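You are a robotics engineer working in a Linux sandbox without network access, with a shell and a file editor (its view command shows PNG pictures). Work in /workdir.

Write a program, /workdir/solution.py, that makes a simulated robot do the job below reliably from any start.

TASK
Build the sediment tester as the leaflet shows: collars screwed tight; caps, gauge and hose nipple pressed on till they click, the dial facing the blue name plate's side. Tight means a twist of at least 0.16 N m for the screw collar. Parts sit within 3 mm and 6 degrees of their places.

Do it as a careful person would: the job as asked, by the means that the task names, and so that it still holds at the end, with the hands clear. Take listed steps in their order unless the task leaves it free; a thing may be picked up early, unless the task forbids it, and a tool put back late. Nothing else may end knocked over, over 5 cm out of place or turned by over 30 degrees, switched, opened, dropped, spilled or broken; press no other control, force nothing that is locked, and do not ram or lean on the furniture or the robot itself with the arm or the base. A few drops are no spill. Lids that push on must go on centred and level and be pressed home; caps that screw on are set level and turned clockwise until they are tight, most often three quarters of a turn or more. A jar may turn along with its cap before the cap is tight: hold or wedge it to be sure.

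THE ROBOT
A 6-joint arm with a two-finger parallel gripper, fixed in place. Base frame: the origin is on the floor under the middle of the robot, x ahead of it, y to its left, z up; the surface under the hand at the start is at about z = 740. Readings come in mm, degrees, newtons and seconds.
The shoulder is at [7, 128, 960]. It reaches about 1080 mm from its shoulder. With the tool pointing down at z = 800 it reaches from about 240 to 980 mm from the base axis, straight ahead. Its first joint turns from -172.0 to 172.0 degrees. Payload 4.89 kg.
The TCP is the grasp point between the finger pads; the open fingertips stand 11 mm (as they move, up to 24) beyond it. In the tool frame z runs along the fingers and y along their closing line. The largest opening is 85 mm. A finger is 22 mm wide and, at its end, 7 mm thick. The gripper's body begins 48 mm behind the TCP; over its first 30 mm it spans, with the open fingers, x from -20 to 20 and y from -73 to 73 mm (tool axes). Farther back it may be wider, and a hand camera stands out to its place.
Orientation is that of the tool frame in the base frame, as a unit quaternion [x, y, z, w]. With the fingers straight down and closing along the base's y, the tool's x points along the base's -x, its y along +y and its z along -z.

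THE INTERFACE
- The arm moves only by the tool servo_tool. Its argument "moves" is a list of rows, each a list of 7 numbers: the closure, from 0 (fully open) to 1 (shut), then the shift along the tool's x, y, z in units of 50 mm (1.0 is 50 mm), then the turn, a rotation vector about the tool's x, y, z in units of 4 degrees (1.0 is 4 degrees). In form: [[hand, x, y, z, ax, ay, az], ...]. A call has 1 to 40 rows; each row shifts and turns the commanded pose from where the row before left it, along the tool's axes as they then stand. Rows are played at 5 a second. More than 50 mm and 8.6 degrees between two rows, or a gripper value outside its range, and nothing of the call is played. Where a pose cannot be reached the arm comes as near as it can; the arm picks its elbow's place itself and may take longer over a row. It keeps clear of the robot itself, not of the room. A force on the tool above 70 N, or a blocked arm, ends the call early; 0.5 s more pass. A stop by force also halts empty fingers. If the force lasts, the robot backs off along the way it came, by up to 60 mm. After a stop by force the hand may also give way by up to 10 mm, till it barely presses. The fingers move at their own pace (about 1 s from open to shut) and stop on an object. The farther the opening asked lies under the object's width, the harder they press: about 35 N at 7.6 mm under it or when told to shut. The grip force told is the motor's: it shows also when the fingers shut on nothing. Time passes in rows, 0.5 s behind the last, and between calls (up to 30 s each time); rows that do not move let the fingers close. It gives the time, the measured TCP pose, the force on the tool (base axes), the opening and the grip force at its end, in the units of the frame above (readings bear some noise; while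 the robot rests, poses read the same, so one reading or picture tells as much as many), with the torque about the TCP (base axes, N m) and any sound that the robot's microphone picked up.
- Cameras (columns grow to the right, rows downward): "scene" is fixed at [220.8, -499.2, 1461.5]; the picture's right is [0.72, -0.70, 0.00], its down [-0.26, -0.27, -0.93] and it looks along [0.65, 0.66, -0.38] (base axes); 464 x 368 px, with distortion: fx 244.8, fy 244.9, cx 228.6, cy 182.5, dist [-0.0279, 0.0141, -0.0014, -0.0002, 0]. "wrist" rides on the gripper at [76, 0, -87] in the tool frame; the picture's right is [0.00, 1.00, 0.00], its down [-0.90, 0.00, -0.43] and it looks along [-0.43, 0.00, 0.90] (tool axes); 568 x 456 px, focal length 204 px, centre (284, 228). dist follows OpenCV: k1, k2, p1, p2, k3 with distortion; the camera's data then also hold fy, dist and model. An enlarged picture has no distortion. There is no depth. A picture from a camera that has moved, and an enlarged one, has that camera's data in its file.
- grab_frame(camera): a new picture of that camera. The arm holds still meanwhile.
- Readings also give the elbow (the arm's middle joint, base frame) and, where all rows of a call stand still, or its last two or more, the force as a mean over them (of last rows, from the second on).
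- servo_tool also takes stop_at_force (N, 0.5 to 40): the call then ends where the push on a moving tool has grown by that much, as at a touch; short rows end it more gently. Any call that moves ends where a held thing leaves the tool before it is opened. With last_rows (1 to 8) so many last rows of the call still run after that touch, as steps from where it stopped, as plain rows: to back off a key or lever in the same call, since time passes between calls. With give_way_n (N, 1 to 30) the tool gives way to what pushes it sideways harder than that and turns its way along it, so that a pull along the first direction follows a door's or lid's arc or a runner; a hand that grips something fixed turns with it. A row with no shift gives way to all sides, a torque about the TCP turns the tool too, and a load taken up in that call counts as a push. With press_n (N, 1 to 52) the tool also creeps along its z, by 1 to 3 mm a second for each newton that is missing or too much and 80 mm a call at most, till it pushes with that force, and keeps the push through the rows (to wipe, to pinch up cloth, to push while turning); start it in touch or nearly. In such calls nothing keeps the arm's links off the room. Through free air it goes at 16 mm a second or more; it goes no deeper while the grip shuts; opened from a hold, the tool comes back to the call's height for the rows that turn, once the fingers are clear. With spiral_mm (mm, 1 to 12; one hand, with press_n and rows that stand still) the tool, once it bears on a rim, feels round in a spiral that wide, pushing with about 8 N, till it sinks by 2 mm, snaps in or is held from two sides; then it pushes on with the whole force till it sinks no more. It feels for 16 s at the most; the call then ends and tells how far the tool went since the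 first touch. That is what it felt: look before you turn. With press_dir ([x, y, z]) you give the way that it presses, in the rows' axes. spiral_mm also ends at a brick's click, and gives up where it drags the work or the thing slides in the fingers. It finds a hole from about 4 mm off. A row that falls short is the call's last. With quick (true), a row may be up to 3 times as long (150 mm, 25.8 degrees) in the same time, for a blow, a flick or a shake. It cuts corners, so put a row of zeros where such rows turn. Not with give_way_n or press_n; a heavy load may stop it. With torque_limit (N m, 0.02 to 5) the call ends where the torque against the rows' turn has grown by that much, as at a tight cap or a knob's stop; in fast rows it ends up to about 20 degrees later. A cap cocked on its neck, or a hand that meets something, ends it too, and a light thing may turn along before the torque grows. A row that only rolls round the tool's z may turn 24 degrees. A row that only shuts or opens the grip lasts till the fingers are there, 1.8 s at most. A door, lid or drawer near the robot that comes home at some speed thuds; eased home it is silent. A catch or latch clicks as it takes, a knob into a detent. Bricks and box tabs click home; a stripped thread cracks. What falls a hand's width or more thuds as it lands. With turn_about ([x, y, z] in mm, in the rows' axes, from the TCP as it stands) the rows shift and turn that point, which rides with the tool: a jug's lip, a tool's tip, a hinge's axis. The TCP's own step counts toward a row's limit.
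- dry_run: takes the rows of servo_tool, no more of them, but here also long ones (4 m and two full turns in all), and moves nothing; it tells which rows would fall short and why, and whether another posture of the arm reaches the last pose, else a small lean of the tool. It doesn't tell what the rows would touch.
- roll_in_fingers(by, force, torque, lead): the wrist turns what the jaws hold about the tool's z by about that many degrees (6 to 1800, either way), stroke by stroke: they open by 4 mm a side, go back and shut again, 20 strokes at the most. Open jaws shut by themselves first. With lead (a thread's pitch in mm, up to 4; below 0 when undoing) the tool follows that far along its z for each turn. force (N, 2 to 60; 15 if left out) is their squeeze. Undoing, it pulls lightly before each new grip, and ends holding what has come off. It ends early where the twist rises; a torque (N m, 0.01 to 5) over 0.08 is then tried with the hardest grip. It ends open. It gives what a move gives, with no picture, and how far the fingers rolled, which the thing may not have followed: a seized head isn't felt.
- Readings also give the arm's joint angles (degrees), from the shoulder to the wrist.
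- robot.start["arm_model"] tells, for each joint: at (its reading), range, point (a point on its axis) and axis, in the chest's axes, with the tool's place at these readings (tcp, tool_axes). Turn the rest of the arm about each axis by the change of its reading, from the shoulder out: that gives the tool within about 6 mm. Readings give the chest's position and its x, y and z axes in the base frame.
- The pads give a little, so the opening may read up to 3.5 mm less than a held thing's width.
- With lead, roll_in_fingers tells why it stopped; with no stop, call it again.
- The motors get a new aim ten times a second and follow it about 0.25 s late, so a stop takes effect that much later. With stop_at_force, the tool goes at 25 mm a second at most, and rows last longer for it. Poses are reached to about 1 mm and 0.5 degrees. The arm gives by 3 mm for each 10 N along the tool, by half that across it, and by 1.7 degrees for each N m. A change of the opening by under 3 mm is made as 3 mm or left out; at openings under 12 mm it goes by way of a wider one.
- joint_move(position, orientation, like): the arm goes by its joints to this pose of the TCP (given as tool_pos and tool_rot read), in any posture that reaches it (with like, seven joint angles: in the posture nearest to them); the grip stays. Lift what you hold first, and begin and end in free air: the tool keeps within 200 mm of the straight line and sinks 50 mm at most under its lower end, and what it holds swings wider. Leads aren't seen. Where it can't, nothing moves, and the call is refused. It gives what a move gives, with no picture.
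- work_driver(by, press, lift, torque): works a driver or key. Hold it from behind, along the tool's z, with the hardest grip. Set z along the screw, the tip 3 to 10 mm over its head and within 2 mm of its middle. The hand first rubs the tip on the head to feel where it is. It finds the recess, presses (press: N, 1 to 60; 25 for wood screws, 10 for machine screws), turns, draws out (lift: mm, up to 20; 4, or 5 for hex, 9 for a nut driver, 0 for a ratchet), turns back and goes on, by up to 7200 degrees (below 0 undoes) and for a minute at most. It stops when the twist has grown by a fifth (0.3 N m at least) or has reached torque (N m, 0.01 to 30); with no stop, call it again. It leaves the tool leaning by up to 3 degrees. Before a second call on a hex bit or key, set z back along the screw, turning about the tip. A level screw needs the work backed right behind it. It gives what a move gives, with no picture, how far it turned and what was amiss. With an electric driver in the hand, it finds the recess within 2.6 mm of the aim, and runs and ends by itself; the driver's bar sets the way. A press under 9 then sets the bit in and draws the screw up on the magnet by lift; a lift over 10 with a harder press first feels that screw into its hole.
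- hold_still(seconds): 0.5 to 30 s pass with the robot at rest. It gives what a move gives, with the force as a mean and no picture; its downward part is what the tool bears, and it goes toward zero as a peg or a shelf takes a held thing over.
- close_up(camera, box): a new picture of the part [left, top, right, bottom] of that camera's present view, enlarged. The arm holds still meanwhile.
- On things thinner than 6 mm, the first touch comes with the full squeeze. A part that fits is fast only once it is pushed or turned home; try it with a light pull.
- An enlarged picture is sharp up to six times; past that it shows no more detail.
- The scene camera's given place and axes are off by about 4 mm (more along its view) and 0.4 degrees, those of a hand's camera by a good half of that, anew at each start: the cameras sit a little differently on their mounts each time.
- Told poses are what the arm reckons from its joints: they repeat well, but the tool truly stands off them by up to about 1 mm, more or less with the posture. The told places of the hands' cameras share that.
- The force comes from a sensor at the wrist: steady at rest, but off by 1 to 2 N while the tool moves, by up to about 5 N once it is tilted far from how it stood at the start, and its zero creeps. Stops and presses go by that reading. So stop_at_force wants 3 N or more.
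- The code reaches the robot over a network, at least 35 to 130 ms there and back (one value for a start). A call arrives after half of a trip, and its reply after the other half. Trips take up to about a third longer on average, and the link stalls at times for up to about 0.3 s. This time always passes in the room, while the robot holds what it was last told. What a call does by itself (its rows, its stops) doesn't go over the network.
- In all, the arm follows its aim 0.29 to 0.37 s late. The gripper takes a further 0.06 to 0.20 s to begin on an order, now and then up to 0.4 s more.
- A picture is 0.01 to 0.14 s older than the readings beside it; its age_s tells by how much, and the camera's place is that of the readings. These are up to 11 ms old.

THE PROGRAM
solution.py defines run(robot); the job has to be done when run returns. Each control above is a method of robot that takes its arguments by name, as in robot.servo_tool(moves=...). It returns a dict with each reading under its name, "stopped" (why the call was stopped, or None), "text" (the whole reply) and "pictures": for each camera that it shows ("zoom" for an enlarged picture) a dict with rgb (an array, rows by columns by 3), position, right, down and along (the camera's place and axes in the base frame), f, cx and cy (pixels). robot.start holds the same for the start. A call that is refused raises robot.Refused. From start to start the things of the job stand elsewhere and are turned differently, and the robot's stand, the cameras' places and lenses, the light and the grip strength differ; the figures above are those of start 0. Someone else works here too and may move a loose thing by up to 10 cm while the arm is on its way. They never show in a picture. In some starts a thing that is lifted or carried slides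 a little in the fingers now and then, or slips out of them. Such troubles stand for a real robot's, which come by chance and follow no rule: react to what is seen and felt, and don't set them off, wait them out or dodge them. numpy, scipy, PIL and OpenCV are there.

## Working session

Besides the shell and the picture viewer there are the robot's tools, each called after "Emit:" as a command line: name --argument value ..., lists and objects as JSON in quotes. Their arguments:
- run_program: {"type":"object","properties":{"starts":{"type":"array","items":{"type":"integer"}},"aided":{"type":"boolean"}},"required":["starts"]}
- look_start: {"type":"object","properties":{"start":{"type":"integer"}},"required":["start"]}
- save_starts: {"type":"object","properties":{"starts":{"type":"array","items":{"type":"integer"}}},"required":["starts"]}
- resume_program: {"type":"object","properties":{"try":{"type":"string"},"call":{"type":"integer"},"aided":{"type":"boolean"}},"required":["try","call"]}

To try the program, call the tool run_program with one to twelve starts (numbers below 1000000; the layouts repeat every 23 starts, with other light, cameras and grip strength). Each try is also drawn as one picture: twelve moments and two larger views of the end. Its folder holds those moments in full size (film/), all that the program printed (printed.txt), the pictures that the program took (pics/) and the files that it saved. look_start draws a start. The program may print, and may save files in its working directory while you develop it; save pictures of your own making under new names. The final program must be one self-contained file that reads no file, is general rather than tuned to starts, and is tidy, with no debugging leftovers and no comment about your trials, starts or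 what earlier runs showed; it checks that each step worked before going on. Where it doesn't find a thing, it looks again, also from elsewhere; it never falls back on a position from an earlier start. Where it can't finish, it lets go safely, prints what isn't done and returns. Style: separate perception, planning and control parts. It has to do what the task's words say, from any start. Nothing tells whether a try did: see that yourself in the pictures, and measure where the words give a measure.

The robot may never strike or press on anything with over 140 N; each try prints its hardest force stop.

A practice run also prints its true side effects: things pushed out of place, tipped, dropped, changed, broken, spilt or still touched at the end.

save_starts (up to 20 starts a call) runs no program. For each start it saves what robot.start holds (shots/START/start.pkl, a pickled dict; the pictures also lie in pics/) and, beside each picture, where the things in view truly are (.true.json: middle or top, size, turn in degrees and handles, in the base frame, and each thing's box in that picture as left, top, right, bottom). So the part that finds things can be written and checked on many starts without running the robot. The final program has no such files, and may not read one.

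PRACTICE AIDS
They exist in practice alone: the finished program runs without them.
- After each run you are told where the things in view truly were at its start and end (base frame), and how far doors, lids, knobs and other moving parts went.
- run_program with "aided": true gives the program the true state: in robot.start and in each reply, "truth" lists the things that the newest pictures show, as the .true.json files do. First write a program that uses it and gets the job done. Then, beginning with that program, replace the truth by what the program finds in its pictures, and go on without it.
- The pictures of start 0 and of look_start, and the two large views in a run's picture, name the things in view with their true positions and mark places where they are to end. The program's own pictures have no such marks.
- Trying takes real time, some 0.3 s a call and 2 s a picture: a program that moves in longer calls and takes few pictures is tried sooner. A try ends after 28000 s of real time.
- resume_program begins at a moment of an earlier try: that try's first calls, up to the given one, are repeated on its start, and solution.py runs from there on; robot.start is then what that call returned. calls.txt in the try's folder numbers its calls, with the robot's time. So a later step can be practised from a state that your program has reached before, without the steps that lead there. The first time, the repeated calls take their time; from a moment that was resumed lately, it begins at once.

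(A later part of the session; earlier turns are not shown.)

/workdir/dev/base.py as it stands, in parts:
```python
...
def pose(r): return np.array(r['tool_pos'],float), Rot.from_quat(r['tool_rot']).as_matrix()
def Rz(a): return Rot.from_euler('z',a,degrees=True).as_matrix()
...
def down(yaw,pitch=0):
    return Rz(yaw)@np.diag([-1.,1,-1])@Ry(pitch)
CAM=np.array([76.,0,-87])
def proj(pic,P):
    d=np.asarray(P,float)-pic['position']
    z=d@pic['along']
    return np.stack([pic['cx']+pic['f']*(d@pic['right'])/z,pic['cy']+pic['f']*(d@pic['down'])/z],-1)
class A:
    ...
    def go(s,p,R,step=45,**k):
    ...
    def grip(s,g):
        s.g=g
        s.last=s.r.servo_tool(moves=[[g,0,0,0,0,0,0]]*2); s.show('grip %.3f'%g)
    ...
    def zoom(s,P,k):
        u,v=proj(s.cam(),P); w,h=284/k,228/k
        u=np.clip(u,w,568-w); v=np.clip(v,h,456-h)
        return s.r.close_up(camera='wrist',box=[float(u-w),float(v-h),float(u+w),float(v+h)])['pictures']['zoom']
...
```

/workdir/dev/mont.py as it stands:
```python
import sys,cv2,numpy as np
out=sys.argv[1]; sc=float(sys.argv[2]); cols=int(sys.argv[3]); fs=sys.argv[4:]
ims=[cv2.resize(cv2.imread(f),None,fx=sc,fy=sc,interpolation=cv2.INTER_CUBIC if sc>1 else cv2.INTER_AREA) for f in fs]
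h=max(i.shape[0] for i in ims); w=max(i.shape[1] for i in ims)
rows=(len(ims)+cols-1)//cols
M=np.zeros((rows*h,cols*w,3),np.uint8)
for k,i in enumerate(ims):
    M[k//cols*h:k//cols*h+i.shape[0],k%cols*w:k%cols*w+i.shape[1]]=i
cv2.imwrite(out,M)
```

View /tmp/m.png

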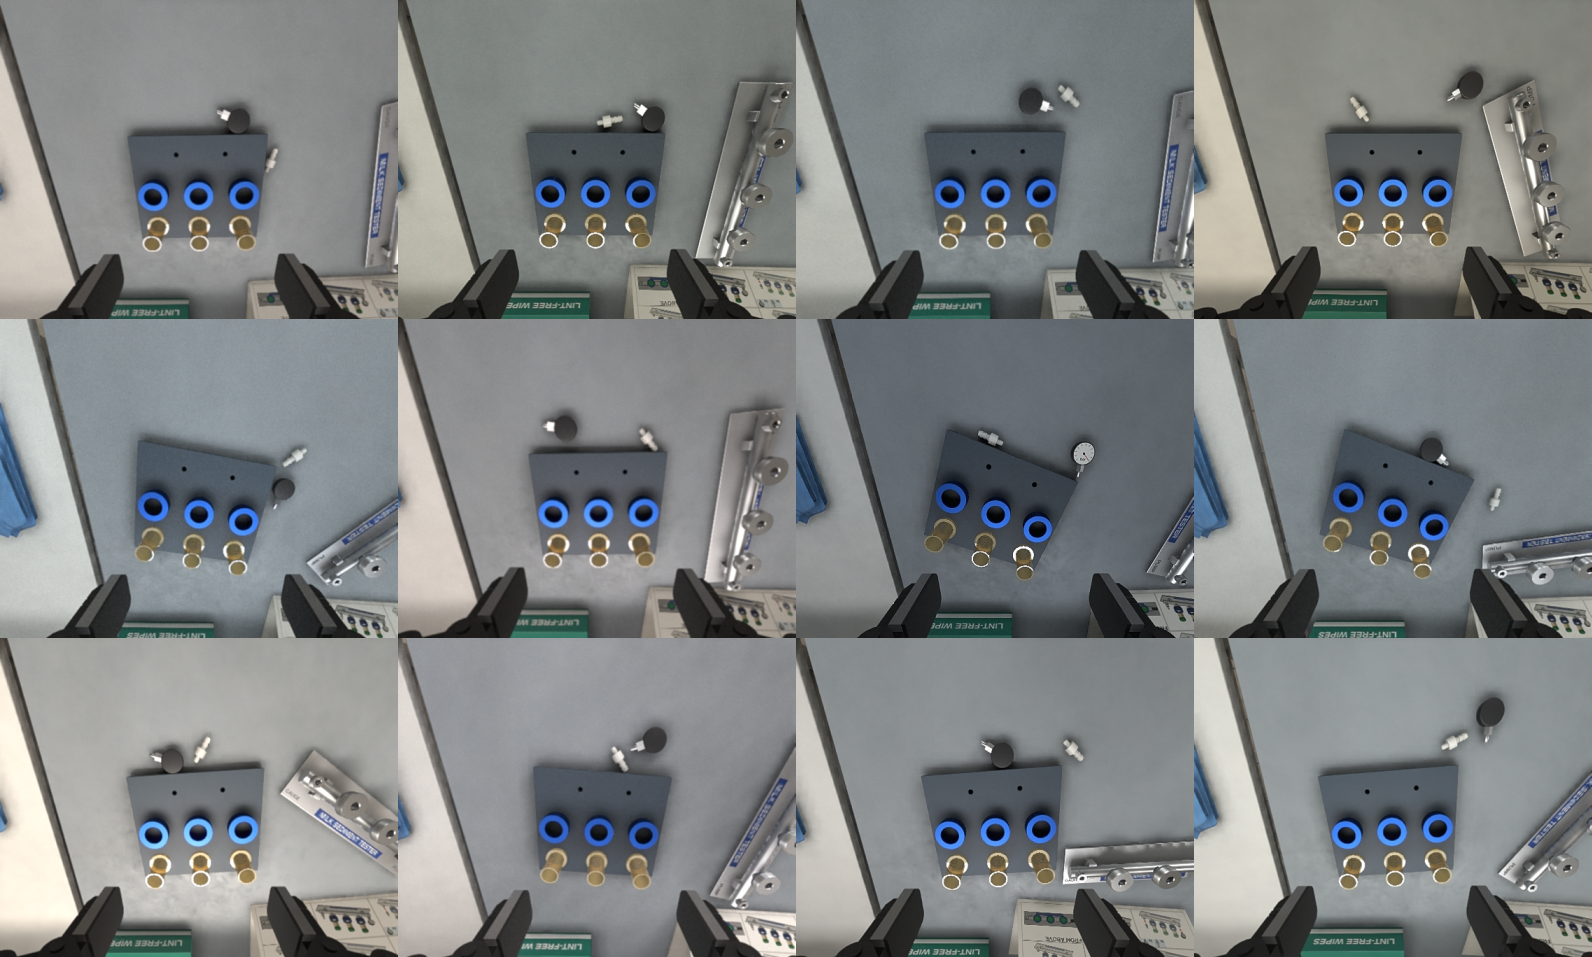

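```bash
cd /workdir; cat >> dev/base.py <<'EOF'
def look(a,P,dist,yaw,pitch,k,name):
    R=down(yaw,-pitch); P=np.array(P,float)
    p=P-dist*R[:,2]-R@CAM
    p0,_=pose(a.last)
    if np.linalg.norm((p-p0)[:2])>60 and min(p[2],p0[2])<930:
        a.go([p0[0],p0[1],max(p0[2],950)],_); a.go([p[0],p[1],max(p[2],950)],R)
    a.go(p,R)
    z=a.zoom(P,k); save(name,z,a); return z
def save(name,z,a):
    import cv2
    pickle.dump(dict(z,tool=pose(a.last),w=a.last['grip_width']),open(name+'.pkl','wb'))
    cv2.imwrite(name+'.png',z['rgb'][:,:,::-1])
import builtins
_log=open('log.txt','a')
def print(*a,**k):
    builtins.print(*a,**k,file=_log); _log.flush()
EOF
cat dev/base.py - > solution.py <<'EOF'
def run(robot):
    a=A(robot)
    M=np.array([603,293,780.]); e=Rz(59)[:,0]
    look(a,[361,628,752],190,60,0,6,'sup_top'); look(a,[361,628,752],190,110,65,6,'sup_side')
    look(a,[584,492,752],190,45,0,6,'supt_top'); look(a,[584,492,752],200,140,50,6,'supt_side')
    look(a,[342,446,765],190,45,0,6,'pad_top'); look(a,[342,446,765],190,45,68,5,'pad_side')
    look(a,M+[0,0,35],190,59,0,6,'st_top')
    look(a,M-160*e+[0,0,20],190,59,0,4,'gp_top')
    look(a,M+160*e+[0,0,20],190,59,0,4,'pp_top')
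    look(a,M+[0,0,0],330,59,0,1.2,'man_top')
    look(a,M-85*e+[0,0,15],210,100,65,4,'st_side')
    look(a,M-150*e+[0,0,5],210,100,65,4,'gp_side')
    look(a,[819,57,780],190,0,0,6,'col_top')
    look(a,[869,109,800],220,0,0,5,'fun_top')
    look(a,[869,109,795],220,-25,65,5,'fun_side')
    look(a,[819,57,775],200,0,65,6,'col_side')
    G=np.array([735,-48,749.]); N=np.array([752,82,749.])
    look(a,G,200,0,0,3,'g_top');look(a,N,200,0,0,3,'n_top')
    look(a,G,200,40,60,3,'g_side');look(a,N,200,-40,60,3,'n_side')
    a.go([700,100,1000],down(0))
    for g in (0,0.25,0.5,0.75,1):
        a.grip(g); save('grip%d'%(g*100),robot.grab_frame(camera='wrist')['pictures']['wrist'],a)
EOF
```

```text
(no output)
```

Emit:
run_program --starts '[0]'

```text
start 0: the program ran to its end; ended at 108 s after 91 calls; force stops 0; side effects: none; picture: runs/006_start0/film.png
truly, at the start (base frame, mm): tester manifold middle [603.0, 293.0, 780.0], turned 59.0 degrees; pad support middle [361.0, 628.0, 752.0], turned 85.0 degrees; cotton pad middle [342.0, 446.0, 771.0], turned -43.0 degrees; filter funnel middle [869.0, 109.0, 797.0], turned -44.0 degrees; pad support middle [489.0, 505.0, 758.0], turned -43.0 degrees; cotton pad middle [391.0, 400.0, 771.0], turned -43.0 degrees; filter funnel middle [930.0, 49.0, 797.0], turned -44.0 degrees; pad support middle [584.0, 492.0, 752.0], turned 77.0 degrees; cotton pad middle [441.0, 353.0, 771.0], turned -43.0 degrees; filter funnel middle [991.0, -10.0, 797.0], turned -44.0 degrees; screw collar middle [819.0, 57.0, 774.0], turned -44.0 degrees; dust cap middle [391.0, 499.0, 766.0], turned -43.0 degrees; screw collar middle [880.0, -2.0, 774.0], turned -44.0 degrees; dust cap middle [440.0, 452.0, 766.0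], turned -43.0 degrees; screw collar middle [941.0, -62.0, 774.0], turned -44.0 degrees; dust cap middle [490.0, 406.0, 766.0], turned -43.0 degrees
truly, at the end (base frame, mm): tester manifold middle [603.0, 293.0, 780.0], turned 59.0 degrees; pad support middle [361.0, 628.0, 752.0], turned 85.0 degrees; cotton pad middle [342.0, 446.0, 771.0], turned -43.0 degrees; filter funnel middle [869.0, 109.0, 797.0], turned -44.0 degrees; pad support middle [489.0, 505.0, 758.0], turned -43.0 degrees; cotton pad middle [391.0, 400.0, 771.0], turned -43.0 degrees; filter funnel middle [930.0, 49.0, 797.0], turned -44.0 degrees; pad support middle [584.0, 492.0, 752.0], turned 77.0 degrees; cotton pad middle [441.0, 353.0, 771.0], turned -43.0 degrees; filter funnel middle [991.0, -10.0, 797.0], turned -44.0 degrees; screw collar middle [819.0, 57.0, 774.0], turned -44.0 degrees; dust cap middle [391.0, 499.0, 766.0], turned -43.0 degrees; screw collar middle [880.0, -2.0, 774.0], turned -44.0 degrees; dust cap middle [440.0, 452.0, 766.0], turned -43.0 degrees; screw collar middle [941.0, -62.0, 774.0], turned -44.0 degrees; dust cap middle [490.0, 406.0, 766.0], turned -43.0 degrees
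```

```bash
cd /workdir; d=$(ls -d runs/* | tail -1); ls $d; grep -v "None \[\]" $d/log.txt; grep grip $d/log.txt; cd $d; python3 /workdir/dev/mont.py /tmp/m.png 0.9 3 sup_top.png sup_side.png supt_top.png supt_side.png pad_top.png pad_side.png
```

```text
calls.txt
col_side.pkl
col_side.png
col_top.pkl
col_top.png
film
film.png
fun_side.pkl
fun_side.png
fun_top.pkl
fun_top.png
g_side.pkl
g_side.png
g_top.pkl
g_top.png
gp_side.pkl
gp_side.png
gp_top.pkl
gp_top.png
grip0.pkl
grip0.png
grip100.pkl
grip100.png
grip25.pkl
grip25.png
grip50.pkl
grip50.png
grip75.pkl
grip75.png
log.txt
man_top.pkl
man_top.png
n_side.pkl
n_side.png
n_top.pkl
n_top.png
pad_side.pkl
pad_side.png
pad_top.pkl
pad_top.png
pics
pp_top.pkl
pp_top.png
printed.txt
solution.py
st_side.pkl
st_side.png
st_top.pkl
st_top.png
sup_side.pkl
sup_side.png
sup_top.pkl
sup_top.png
supt_side.pkl
supt_side.png
supt_top.pkl
supt_top.png
go 0.9 [537.5, 343.2, 1081.8] F [-0.3, -0.2, 0.3] T [0.02, -0.04, 0.0] w 85.2 0.1 None ['mean force: [-0.12, -0.11, 0.12]']
go 52.0 [641.9, 358.1, 1022.9] F [0.9, 0.4, -0.4] T [-0.04, 0.15, -0.01] w 85.2 0.1 None ['mean force: [0.59, 0.21, -0.19]']
grip 0.000 100.8 [700.0, 101.2, 999.8] F [0.2, 0.1, -0.1] T [-0.02, 0.03, 0.01] w 85.2 0.1 None ['mean force: [0.28, -0.03, -0.29]']
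grip 0.250 102.4 [700.0, 101.2, 999.9] F [0.4, -0.2, -0.2] T [0.01, 0.06, 0.0] w 64.5 0.0 None ['mean force: [0.24, 0.0, -0.28]']
grip 0.500 104.1 [700.0, 101.2, 999.9] F [0.3, -0.1, -0.3] T [0.0, 0.04, 0.01] w 42.3 0.1 None ['mean force: [0.24, 0.03, -0.27]']
grip 0.750 105.8 [700.0, 101.2, 999.9] F [0.1, 0.0, -0.1] T [-0.02, 0.03, 0.0] w 21.3 0.0 None ['mean force: [0.24, 0.01, -0.24]']
grip 1.000 107.6 [700.0, 101.2, 999.9] F [0.0, 0.1, 0.0] T [-0.04, 0.01, 0.01] w 0.0 25.9 None ['mean force: [0.22, 0.02, -0.26]']
grip 0.000 100.8 [700.0, 101.2, 999.8] F [0.2, 0.1, -0.1] T [-0.02, 0.03, 0.01] w 85.2 0.1 None ['mean force: [0.28, -0.03, -0.29]']
grip 0.250 102.4 [700.0, 101.2, 999.9] F [0.4, -0.2, -0.2] T [0.01, 0.06, 0.0] w 64.5 0.0 None ['mean force: [0.24, 0.0, -0.28]']
grip 0.500 104.1 [700.0, 101.2, 999.9] F [0.3, -0.1, -0.3] T [0.0, 0.04, 0.01] w 42.3 0.1 None ['mean force: [0.24, 0.03, -0.27]']
grip 0.750 105.8 [700.0, 101.2, 999.9] F [0.1, 0.0, -0.1] T [-0.02, 0.03, 0.0] w 21.3 0.0 None ['mean force: [0.24, 0.01, -0.24]']
grip 1.000 107.6 [700.0, 101.2, 999.9] F [0.0, 0.1, 0.0] T [-0.04, 0.01, 0.01] w 0.0 25.9 None ['mean force: [0.22, 0.02, -0.26]']
```

View /tmp/m.png

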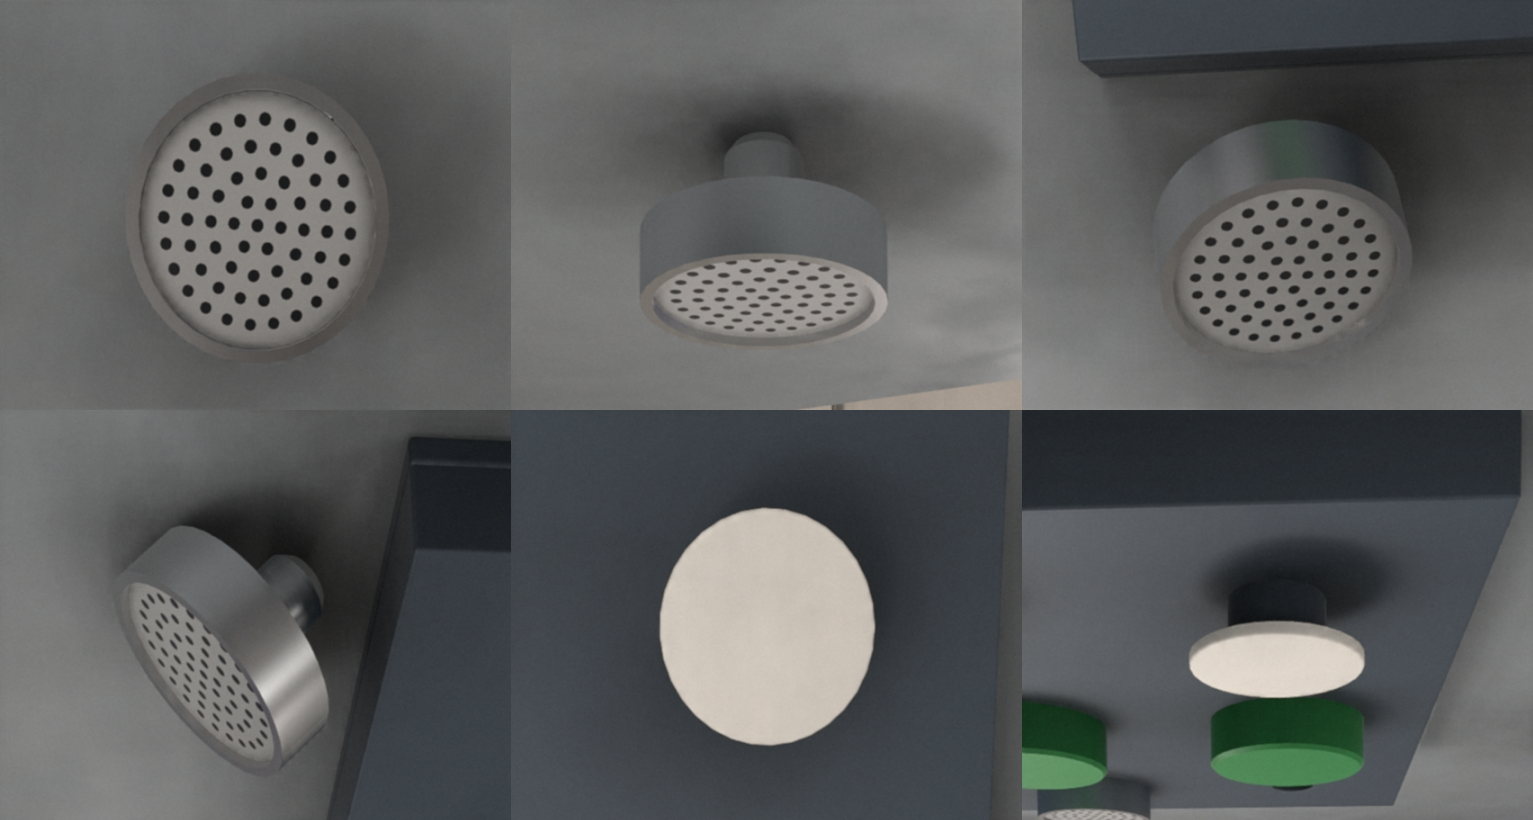

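```bash
cd /workdir/runs/006_start0; python3 /workdir/dev/mont.py /tmp/m.png 0.9 3 st_top.png gp_top.png pp_top.png man_top.png st_side.png gp_side.png;  python3 /workdir/dev/mont.py /tmp/m2.png 0.7 4 col_top.png col_side.png fun_top.png fun_side.png g_top.png g_side.png n_top.png n_side.png
```

```text
(no output)
```

View /tmp/m.png

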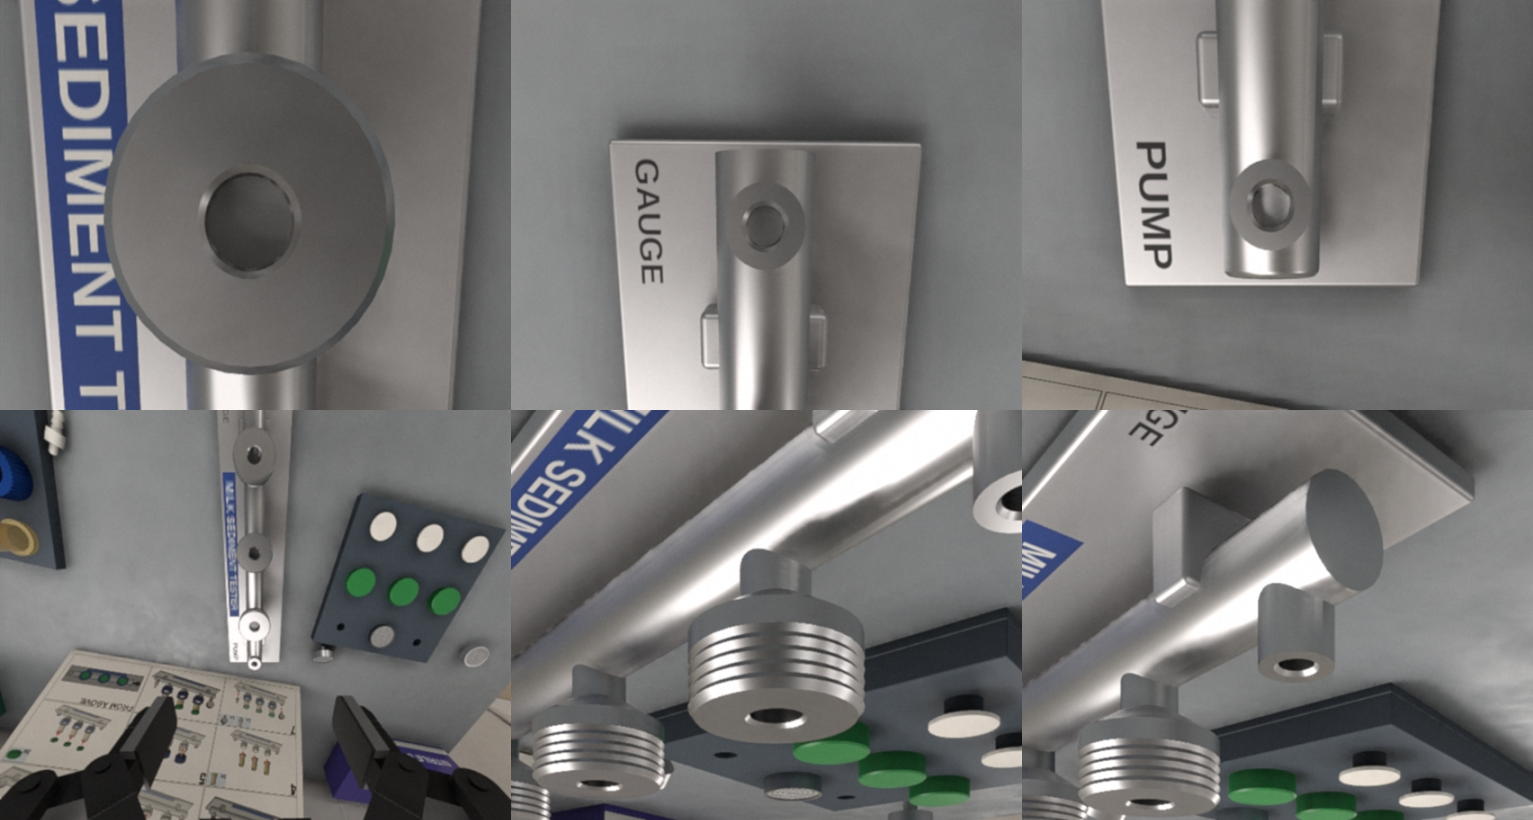

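View /tmp/m2.png

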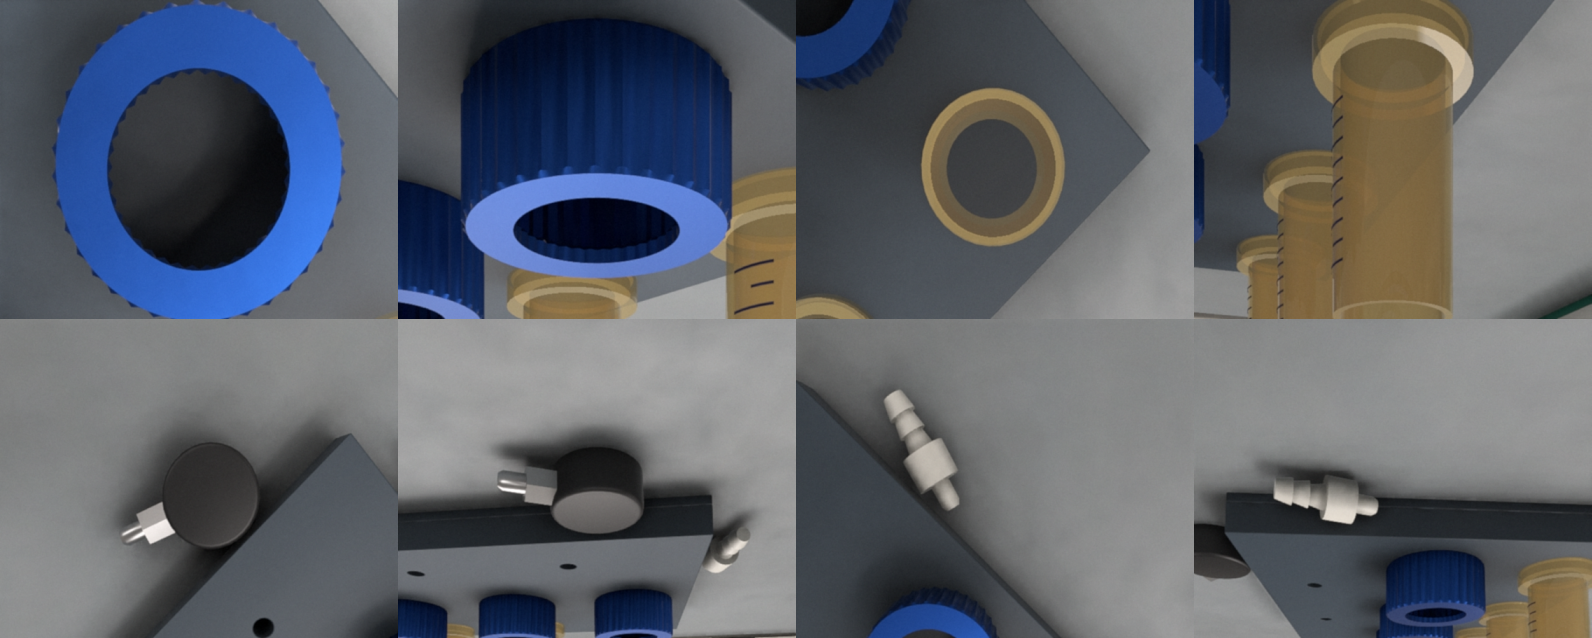

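```bash
cd /workdir; cat > dev/meas.py <<'EOF'
import numpy as np, pickle, cv2
from scipy.optimize import least_squares
from scipy.spatial.transform import Rotation as Rot
def load(n,d='runs/006_start0'): return pickle.load(open(f'/workdir/{d}/{n}.pkl','rb'))
def proj(p,P):
    d=np.asarray(P,float)-p['position']; z=d@p['along']
    return np.stack([p['cx']+p['f']*(d@p['right'])/z-.5,p['cy']+p['f']*(d@p['down'])/z-.5],-1)
def ray(p,u,v):
    d=p['along']+p['right']*(u+.5-p['cx'])/p['f']+p['down']*(v+.5-p['cy'])/p['f']; return d/np.linalg.norm(d)
def onz(p,u,v,z):
    d=ray(p,u,v); return p['position']+d*(z-p['position'][2])/d[2]
def rect(p,O,ex,ey,w,h,s,grid=10):
    xs=(np.arange(int(w*s))+.5)/s-w/2; ys=h/2-(np.arange(int(h*s))+.5)/s
    P=np.array(O,float)+xs[None,:,None]*np.array(ex)+ys[:,None,None]*np.array(ey)
    uv=proj(p,P).astype(np.float32)
    im=cv2.remap(p['rgb'][:,:,::-1],uv[...,0],uv[...,1],cv2.INTER_CUBIC)
    im=(255*(im/255.)**.75).astype(np.uint8)
    if grid:
        for g in np.arange(-400,400,grid):
            x=int(round((g+w/2)*s-.5)); y=int(round((h/2-g)*s-.5))
            if 0<=x<im.shape[1]: im[:,x]=im[:,x]*.6+np.array([0,0,100]); cv2.putText(im,'%d'%g,(x+2,10),0,.35,(0,255,255))
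            if 0<=y<im.shape[0]: im[y]=im[y]*.6+np.array([0,0,100]); cv2.putText(im,'%d'%g,(2,y-2),0,.35,(0,255,255))
    return im
def circ(c,r,a=(0,0,1),t0=0,t1=360,n=120,e1=None):
    a=np.array(a,float)
    if e1 is None: e1=np.cross(a,[0,1,0.01])
    e1=e1/np.linalg.norm(e1); e2=np.cross(a,e1); t=np.radians(np.linspace(t0,t1,n))
    return np.array(c)+r*(np.cos(t)[:,None]*e1+np.sin(t)[:,None]*e2)
def edges(p,P,rng):
    uv=proj(p,P); t=np.gradient(uv,axis=0); t/=np.linalg.norm(t,axis=1)[:,None]; n=np.c_[-t[:,1],t[:,0]]
    s=np.arange(-rng,rng+.01,.5); q=(uv[:,None]+s[None,:,None]*n[:,None]).astype(np.float32)
    im=cv2.GaussianBlur(p['rgb'].astype(np.float32),(0,0),.8)
    pr=cv2.remap(im,q[...,0],q[...,1],cv2.INTER_LINEAR); g=np.linalg.norm(np.gradient(pr,axis=1),axis=2)
    k=g.argmax(1); ok=(k>0)&(k<len(s)-1)&(uv[:,0]>3)&(uv[:,0]<564)&(uv[:,1]>3)&(uv[:,1]<452)
    return uv+s[k][:,None]*n,n,ok
def fit(fn,x0,rngs=(10,6,4,3,3)):
    x=np.array(x0,float)
    for r in rngs:
        E=[edges(p,P,r) for p,P in fn(x)]
        res=lambda x:np.concatenate([(((proj(p,P)-e)*n).sum(1))[ok] for (p,P),(e,n,ok) in zip(fn(x),E)])
        x=least_squares(res,x,loss='cauchy',f_scale=.7).x
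    return x,np.median(np.abs(res(x)))
def draw(p,Ps,sc=1):
    im=(255*(p['rgb'][:,:,::-1]/255.)**.7).astype(np.uint8).copy()
    im=cv2.resize(im,None,fx=sc,fy=sc,interpolation=cv2.INTER_CUBIC)
    for P in Ps:
        for u in (proj(p,P)[::2]+.5)*sc-.5:
            u=np.round(u).astype(int)
            if 0<=u[0]<im.shape[1] and 0<=u[1]<im.shape[0]: im[u[1],u[0]]=(0,0,255)
    return im
EOF
cat > /tmp/a.py <<'EOF'
import sys; sys.path.insert(0,'/workdir/dev')
from meas import *
np.set_printoptions(precision=2,suppress=True)
for n in ['sup_top','sup_side','g_side','grip0']:
    p=load(n); t,R=p['tool']; print(n,R.T@(p['position']-t),np.round(R.T@p['along'],4).tolist(),np.round(R.T@p['right'],4).tolist(),p['f'])
X,Y,Z=np.eye(3)
e=np.array([np.cos(np.radians(59)),np.sin(np.radians(59)),0]); m=np.cross(Z,e); M=np.array([603,293,0.])
def side(n,c,w,h,s):
    p=load(n); d=np.array(c)-p['position']; d[2]=0; d/=np.linalg.norm(d); return rect(p,c,np.cross(d,Z),Z,w,h,s,5)
a=[rect(load('st_top'),M+820*Z,e,m,70,70,7,5),rect(load('gp_top'),M-155*e+802*Z,e,m,70,70,7,5),rect(load('pp_top'),M+155*e+802*Z,e,m,70,70,7,5)]
b=[rect(load('g_top'),[735,-48,749],X,Y,98,98,5,10),rect(load('n_top'),[752,82,749],X,Y,98,98,5,10),side('fun_side',[869,109,800],98,98,5)]
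cv2.imwrite('/tmp/m.png',np.vstack([np.hstack(a),np.hstack(b)]))
EOF
python3 /tmp/a.py
```

```text
sup_top [ 75.32   0.14 -87.37] [-0.4309, 0.0023, 0.9024] [0.0008, 1.0, -0.0022] 1223.8
sup_side [ 75.45   0.22 -86.76] [-0.4322, -0.0004, 0.9019] [-0.0002, 1.0, 0.0004] 1224.3
g_side [ 75.55   0.14 -87.11] [-0.4296, 0.001, 0.903] [-0.0009, 1.0, -0.0016] 612.1
grip0 [ 75.7   0.4 -87.2] [-0.4295, 0.0017, 0.9031] [-0.0001, 1.0, -0.0019] 204.0
```

View /tmp/m.png

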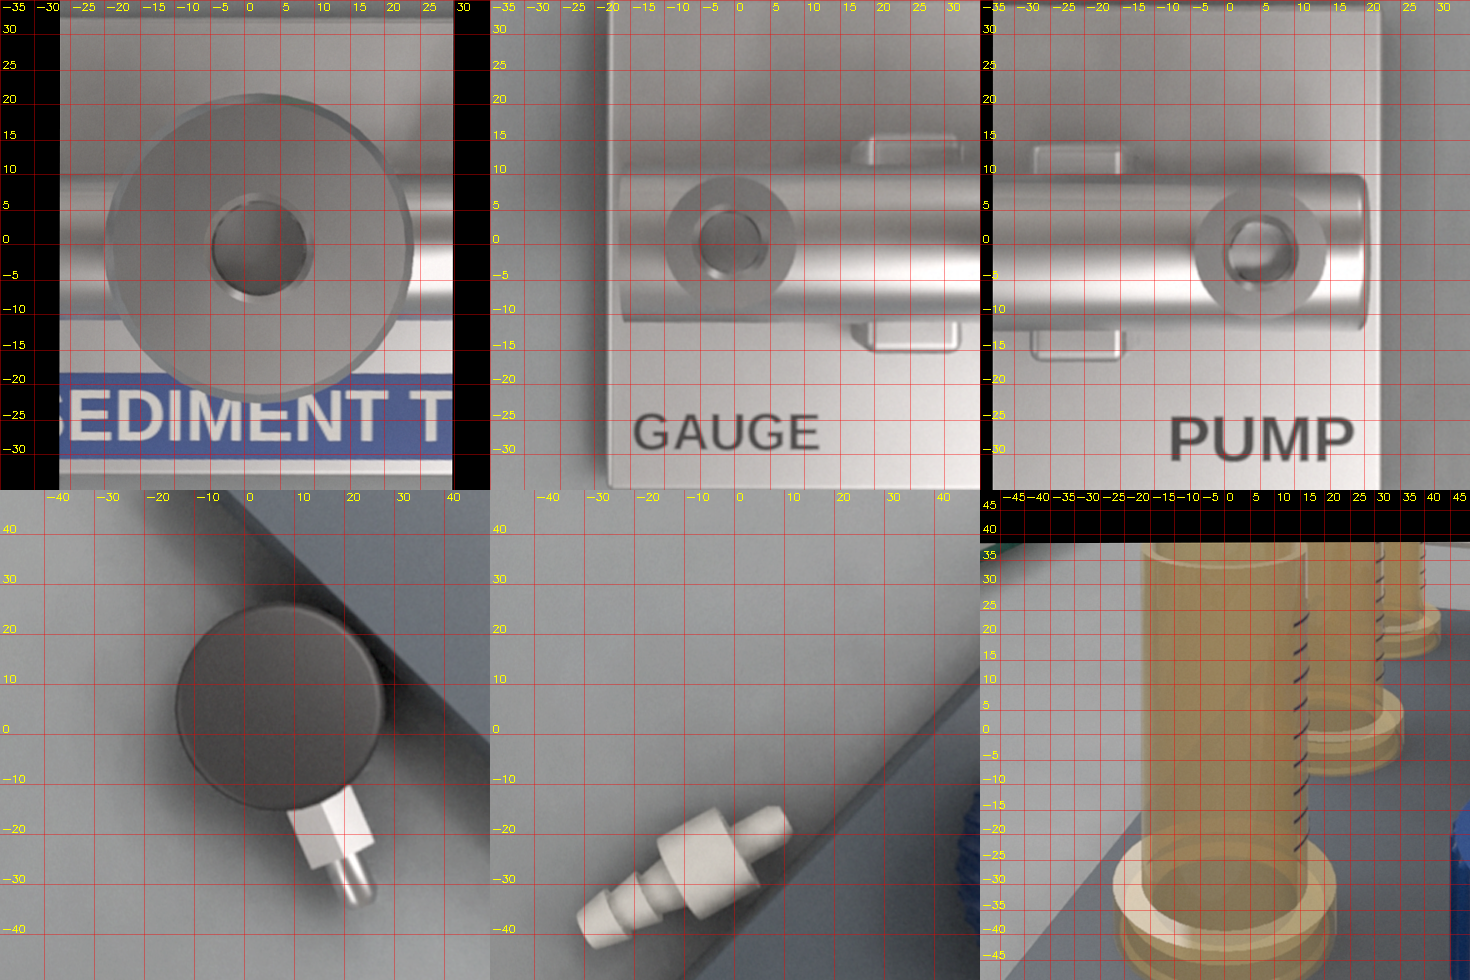

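```bash
cd /workdir; cat > /tmp/a.py <<'EOF'
import sys; sys.path.insert(0,'/workdir/dev')
from meas import *
np.set_printoptions(precision=2,suppress=True)
X,Y,Z=np.eye(3)
e=np.array([np.cos(np.radians(59)),np.sin(np.radians(59)),0]); m=np.cross(Z,e); M=np.array([603,293,0.])
def toward(p,c):
    d=p['position']-np.array(c); d[2]=0; return d/np.linalg.norm(d)
def ell(p,pts,r):
    # circle of known radius, level, from three or more clicked points
    z0=780
    f=lambda x:[np.linalg.norm(onz(p,u,v,x[2])[:2]-x[:2])-r for u,v in pts]
    return least_squares(f,[*onz(p,*np.mean(pts,0),z0)[:2],z0]).x
def rad(p,c,pts): return np.array([np.linalg.norm(onz(p,u,v,c[2])[:2]-c[:2]) for u,v in pts])
out=[]
def show(p,c,cs,rngs=(4,3,2)):
    # cs: (r,dz,t0,t1,free) ; prints fitted r or dz
    Ps=[];t=toward(p,c)
    for r,dz,t0,t1,free in cs:
        if free=='r': fn=lambda x:[(p,circ(c+dz*Z,x[0],t0=t0,t1=t1,e1=t))]; x0=[r]
        elif free=='z': fn=lambda x:[(p,circ(c+x[0]*Z,r,t0=t0,t1=t1,e1=t))]; x0=[dz]
        elif free=='rz': fn=lambda x:[(p,circ(c+x[1]*Z,x[0],t0=t0,t1=t1,e1=t))]; x0=[r,dz]
        else: Ps.append(circ(c+dz*Z,r,t0=t0,t1=t1,e1=t)); continue
        x,q=fit(fn,x0,rngs); print('   ',(r,dz,free),x,round(q,2)); Ps.append(fn(x)[0][1])
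    out.append(draw(p,Ps))
def top(n,pts,r):
    p=load(n); c=ell(p,np.array(pts),r); c,q=fit(lambda x:[(p,circ(x,r))],c,(5,3,2)); print(n,c,round(q,2)); return p,c
s=1/.9
p,c=top('sup_top',np.array([(257,72),(389,215),(257,362),(126,215)])*s,19); show(p,c,[(17,0,0,360,'r')])
p,c=top('sup_side',(np.array([(764,253),(887,300),(764,346),(640,300)])-[511,0])*s,19); show(p,c,[(19,0,0,360,''),(17,0,0,360,'r'),(17,-2,130,230,'z'),(19,-12,-70,70,'z'),(6,-22,-60,60,'rz'),(4.5,-24,-40,40,'z')])
p,c=top('pad_top',(np.array([(767,508),(875,626),(767,745),(660,626)])-[511,410])*s,16)
p,c=top('pad_side',(np.array([(1277,629),(1364,662),(1277,697),(1190,662)])-[1022,410])*s,16); show(p,c,[(16,0,0,360,''),(16,-2,-60,60,'z'),(9,-12,-70,70,'rz')])
s=1/.7
p,c=top('col_top',np.array([(199,3),(342,165),(56,165),(100,283),(298,283)])*s,27.5); show(p,c,[(27.5,0,0,360,''),(17.5,0,0,360,'r')])
p,c=top('col_side',(np.array([(596,173),(727,225),(596,277),(466,225)])-[398,0])*s,27.5); show(p,c,[(27.5,0,0,360,''),(17.5,0,0,360,'r'),(28,-27.5,-70,70,'z'),(17.5,-4,130,230,'z')],(8,4,3))
p=load('fun_top'); x,q=fit(lambda x:[(p,circ([x[0],x[1],835],x[2]))],[*onz(p,197*s,167*s,835)[:2],16.5]); print('fun',x,q); c=np.array([x[0],x[1],835]); show(p,c,[(16.5,0,0,360,'r'),(14.5,0,0,360,'r')])
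cv2.imwrite('/tmp/m.png',np.vstack([np.hstack(out[:3]),np.hstack(out[3:6])]))
EOF
python3 /tmp/a.py
```

```text
sup_top [361.65 630.79 767.67] 0.03
    (17, 0, 'r') [17.07] 0.41
sup_side [359.67 631.55 766.06] 0.45
    (17, 0, 'r') [17.05] 0.53
    (17, -2, 'z') [-2.4] 0.41
    (19, -12, 'z') [-12.15] 0.6
    (6, -22, 'rz') [  5.86 -22.86] 0.53
    (4.5, -24, 'z') [-23.61] 0.47
pad_top [343.04 447.74 774.84] 0.03
pad_side [340.   444.92 775.17] 0.48
    (16, -2, 'z') [-2.05] 0.5
    (9, -12, 'rz') [  8.83 -11.93] 0.45
col_top [820.71  57.52 787.88] 0.04
    (17.5, 0, 'r') [17.61] 0.02
col_side [819.07  57.47 790.35] 0.57
    (17.5, 0, 'r') [17.49] 0.05
    (28, -27.5, 'z') [-27.3] 0.56
    (17.5, -4, 'z') [-3.13] 0.44
fun [870.75 109.02  16.8 ] 0.03891342765417154
    (16.5, 0, 'r') [16.8] 0.01
    (14.5, 0, 'r') [14.67] 0.01
```

View /tmp/m.png

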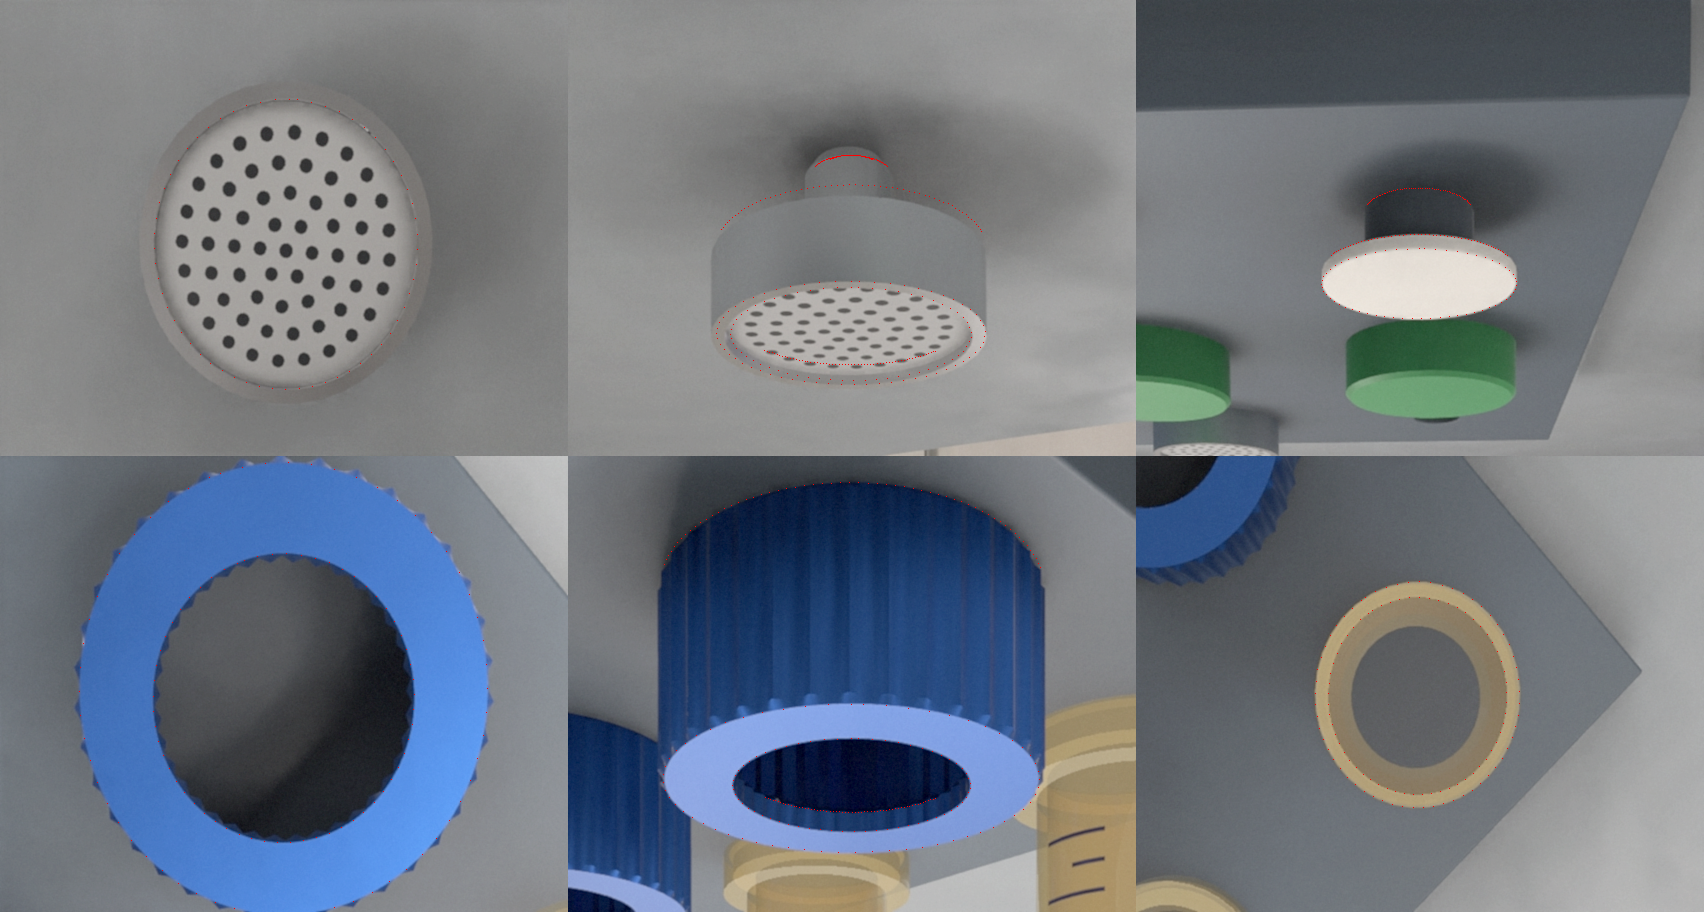

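```bash
cd /workdir; cat dev/base.py - > solution.py <<'EOF'
def scene_zoom(a,P,k,name):
    s=a.r.start['pictures']['scene']; u,v=proj(s,P); w,h=232/k,184/k
    z=a.r.close_up(camera='scene',box=[float(u-w),float(v-h),float(u+w),float(v+h)])['pictures']['zoom']; save(name,z,a)
def run(robot):
    a=A(robot)
    P=np.array([560,-150,1150.])
    a.go(P,down(45)); scene_zoom(a,P+[0,0,90],3,'h0')
    a.go(P,down(45,-0)@Rz(90)); scene_zoom(a,P+[0,0,90],3,'h1')
    a.grip(0.34); a.go(P,down(45)); scene_zoom(a,P+[0,0,90],3,'h2')
    print('precision')
    T=np.array([560,0,800.])
    for i in range(4): a.go(T,down(0)); print(a.last['tool_rot'])
    for d in ([0.3,0,0],[0.3,0,0],[0,0.5,0],[0,0,-1],[0,0,-2],[0,0,-5],[0,0,-10]):
        a.last=robot.servo_tool(moves=[[a.g,*(down(0).T@d/50),0,0,0]]); a.show(str(d))
    a.last=robot.hold_still(seconds=1); a.show('hold')
    for w in (85,64,56,42,32,18,0):
        a.go([560,0,775],down(0)); a.grip(1-w/85)
        a.go([560,0,745],down(0),step=1.5,stop_at_force=4)
        a.last=robot.hold_still(seconds=0.5); a.show('touch %d'%w)
    a.go([560,0,900],down(0)); a.grip(1-60/85)
    a.go([869,109,900],down(45)); a.go([869,109,805],down(45))
    a.go([869,109,783],down(45),step=1,stop_at_force=4)
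    a.last=robot.hold_still(seconds=0.5); a.show('palm')
    save('palm',robot.grab_frame(camera='wrist')['pictures']['wrist'],a); scene_zoom(a,[869,109,830],6,'h3')
    a.go([869,109,900],down(45))
    a.grip(1-50/85)
    a.go([391,400,850],down(45)); a.go([391,400,790],down(45));a.go([391,400,790],down(45))
    for w in (40,35,31.5):
        a.grip(1-w/85)
    a.go([391,400,830],down(45)); save('pad',a.zoom([391,400,811],4),a)
EOF
```

```text
(no output)
```

Emit:
run_program --starts '[0]'

```text
start 0: the program ran to its end; ended at 99 s after 65 calls; force stops 0; side effects: none; picture: runs/007_start0/film.png
truly, at the start (base frame, mm): tester manifold middle [603.0, 293.0, 780.0], turned 59.0 degrees; pad support middle [361.0, 628.0, 752.0], turned 85.0 degrees; cotton pad middle [342.0, 446.0, 771.0], turned -43.0 degrees; filter funnel middle [869.0, 109.0, 797.0], turned -44.0 degrees; pad support middle [489.0, 505.0, 758.0], turned -43.0 degrees; cotton pad middle [391.0, 400.0, 771.0], turned -43.0 degrees; filter funnel middle [930.0, 49.0, 797.0], turned -44.0 degrees; pad support middle [584.0, 492.0, 752.0], turned 77.0 degrees; cotton pad middle [441.0, 353.0, 771.0], turned -43.0 degrees; filter funnel middle [991.0, -10.0, 797.0], turned -44.0 degrees; screw collar middle [819.0, 57.0, 774.0], turned -44.0 degrees; dust cap middle [391.0, 499.0, 766.0], turned -43.0 degrees; screw collar middle [880.0, -2.0, 774.0], turned -44.0 degrees; dust cap middle [440.0, 452.0, 766.0], turned -43.0 degrees; screw collar middle [941.0, -62.0, 774.0], turned -44.0 degrees; dust cap middle [490.0, 406.0, 766.0], turned -43.0 degrees
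truly, at the end (base frame, mm): tester manifold middle [603.0, 293.0, 780.0], turned 59.0 degrees; pad support middle [361.0, 628.0, 752.0], turned 85.0 degrees; cotton pad middle [342.0, 446.0, 771.0], turned -43.0 degrees; filter funnel middle [869.0, 109.0, 797.0], turned -44.0 degrees; pad support middle [489.0, 505.0, 758.0], turned -43.0 degrees; cotton pad middle [391.0, 400.0, 771.0], turned -43.0 degrees; filter funnel middle [930.0, 49.0, 797.0], turned -44.0 degrees; pad support middle [584.0, 492.0, 752.0], turned 77.0 degrees; cotton pad middle [441.0, 353.0, 771.0], turned -43.0 degrees; filter funnel middle [991.0, -10.0, 797.0], turned -44.0 degrees; screw collar middle [819.0, 57.0, 774.0], turned -44.0 degrees; dust cap middle [391.0, 499.0, 766.0], turned -43.0 degrees; screw collar middle [880.0, -2.0, 774.0], turned -44.0 degrees; dust cap middle [440.0, 452.0, 766.0], turned -43.0 degrees; screw collar middle [941.0, -62.0, 774.0], turned -44.0 degrees; dust cap middle [490.0, 406.0, 766.0], turned -43.0 degrees
```

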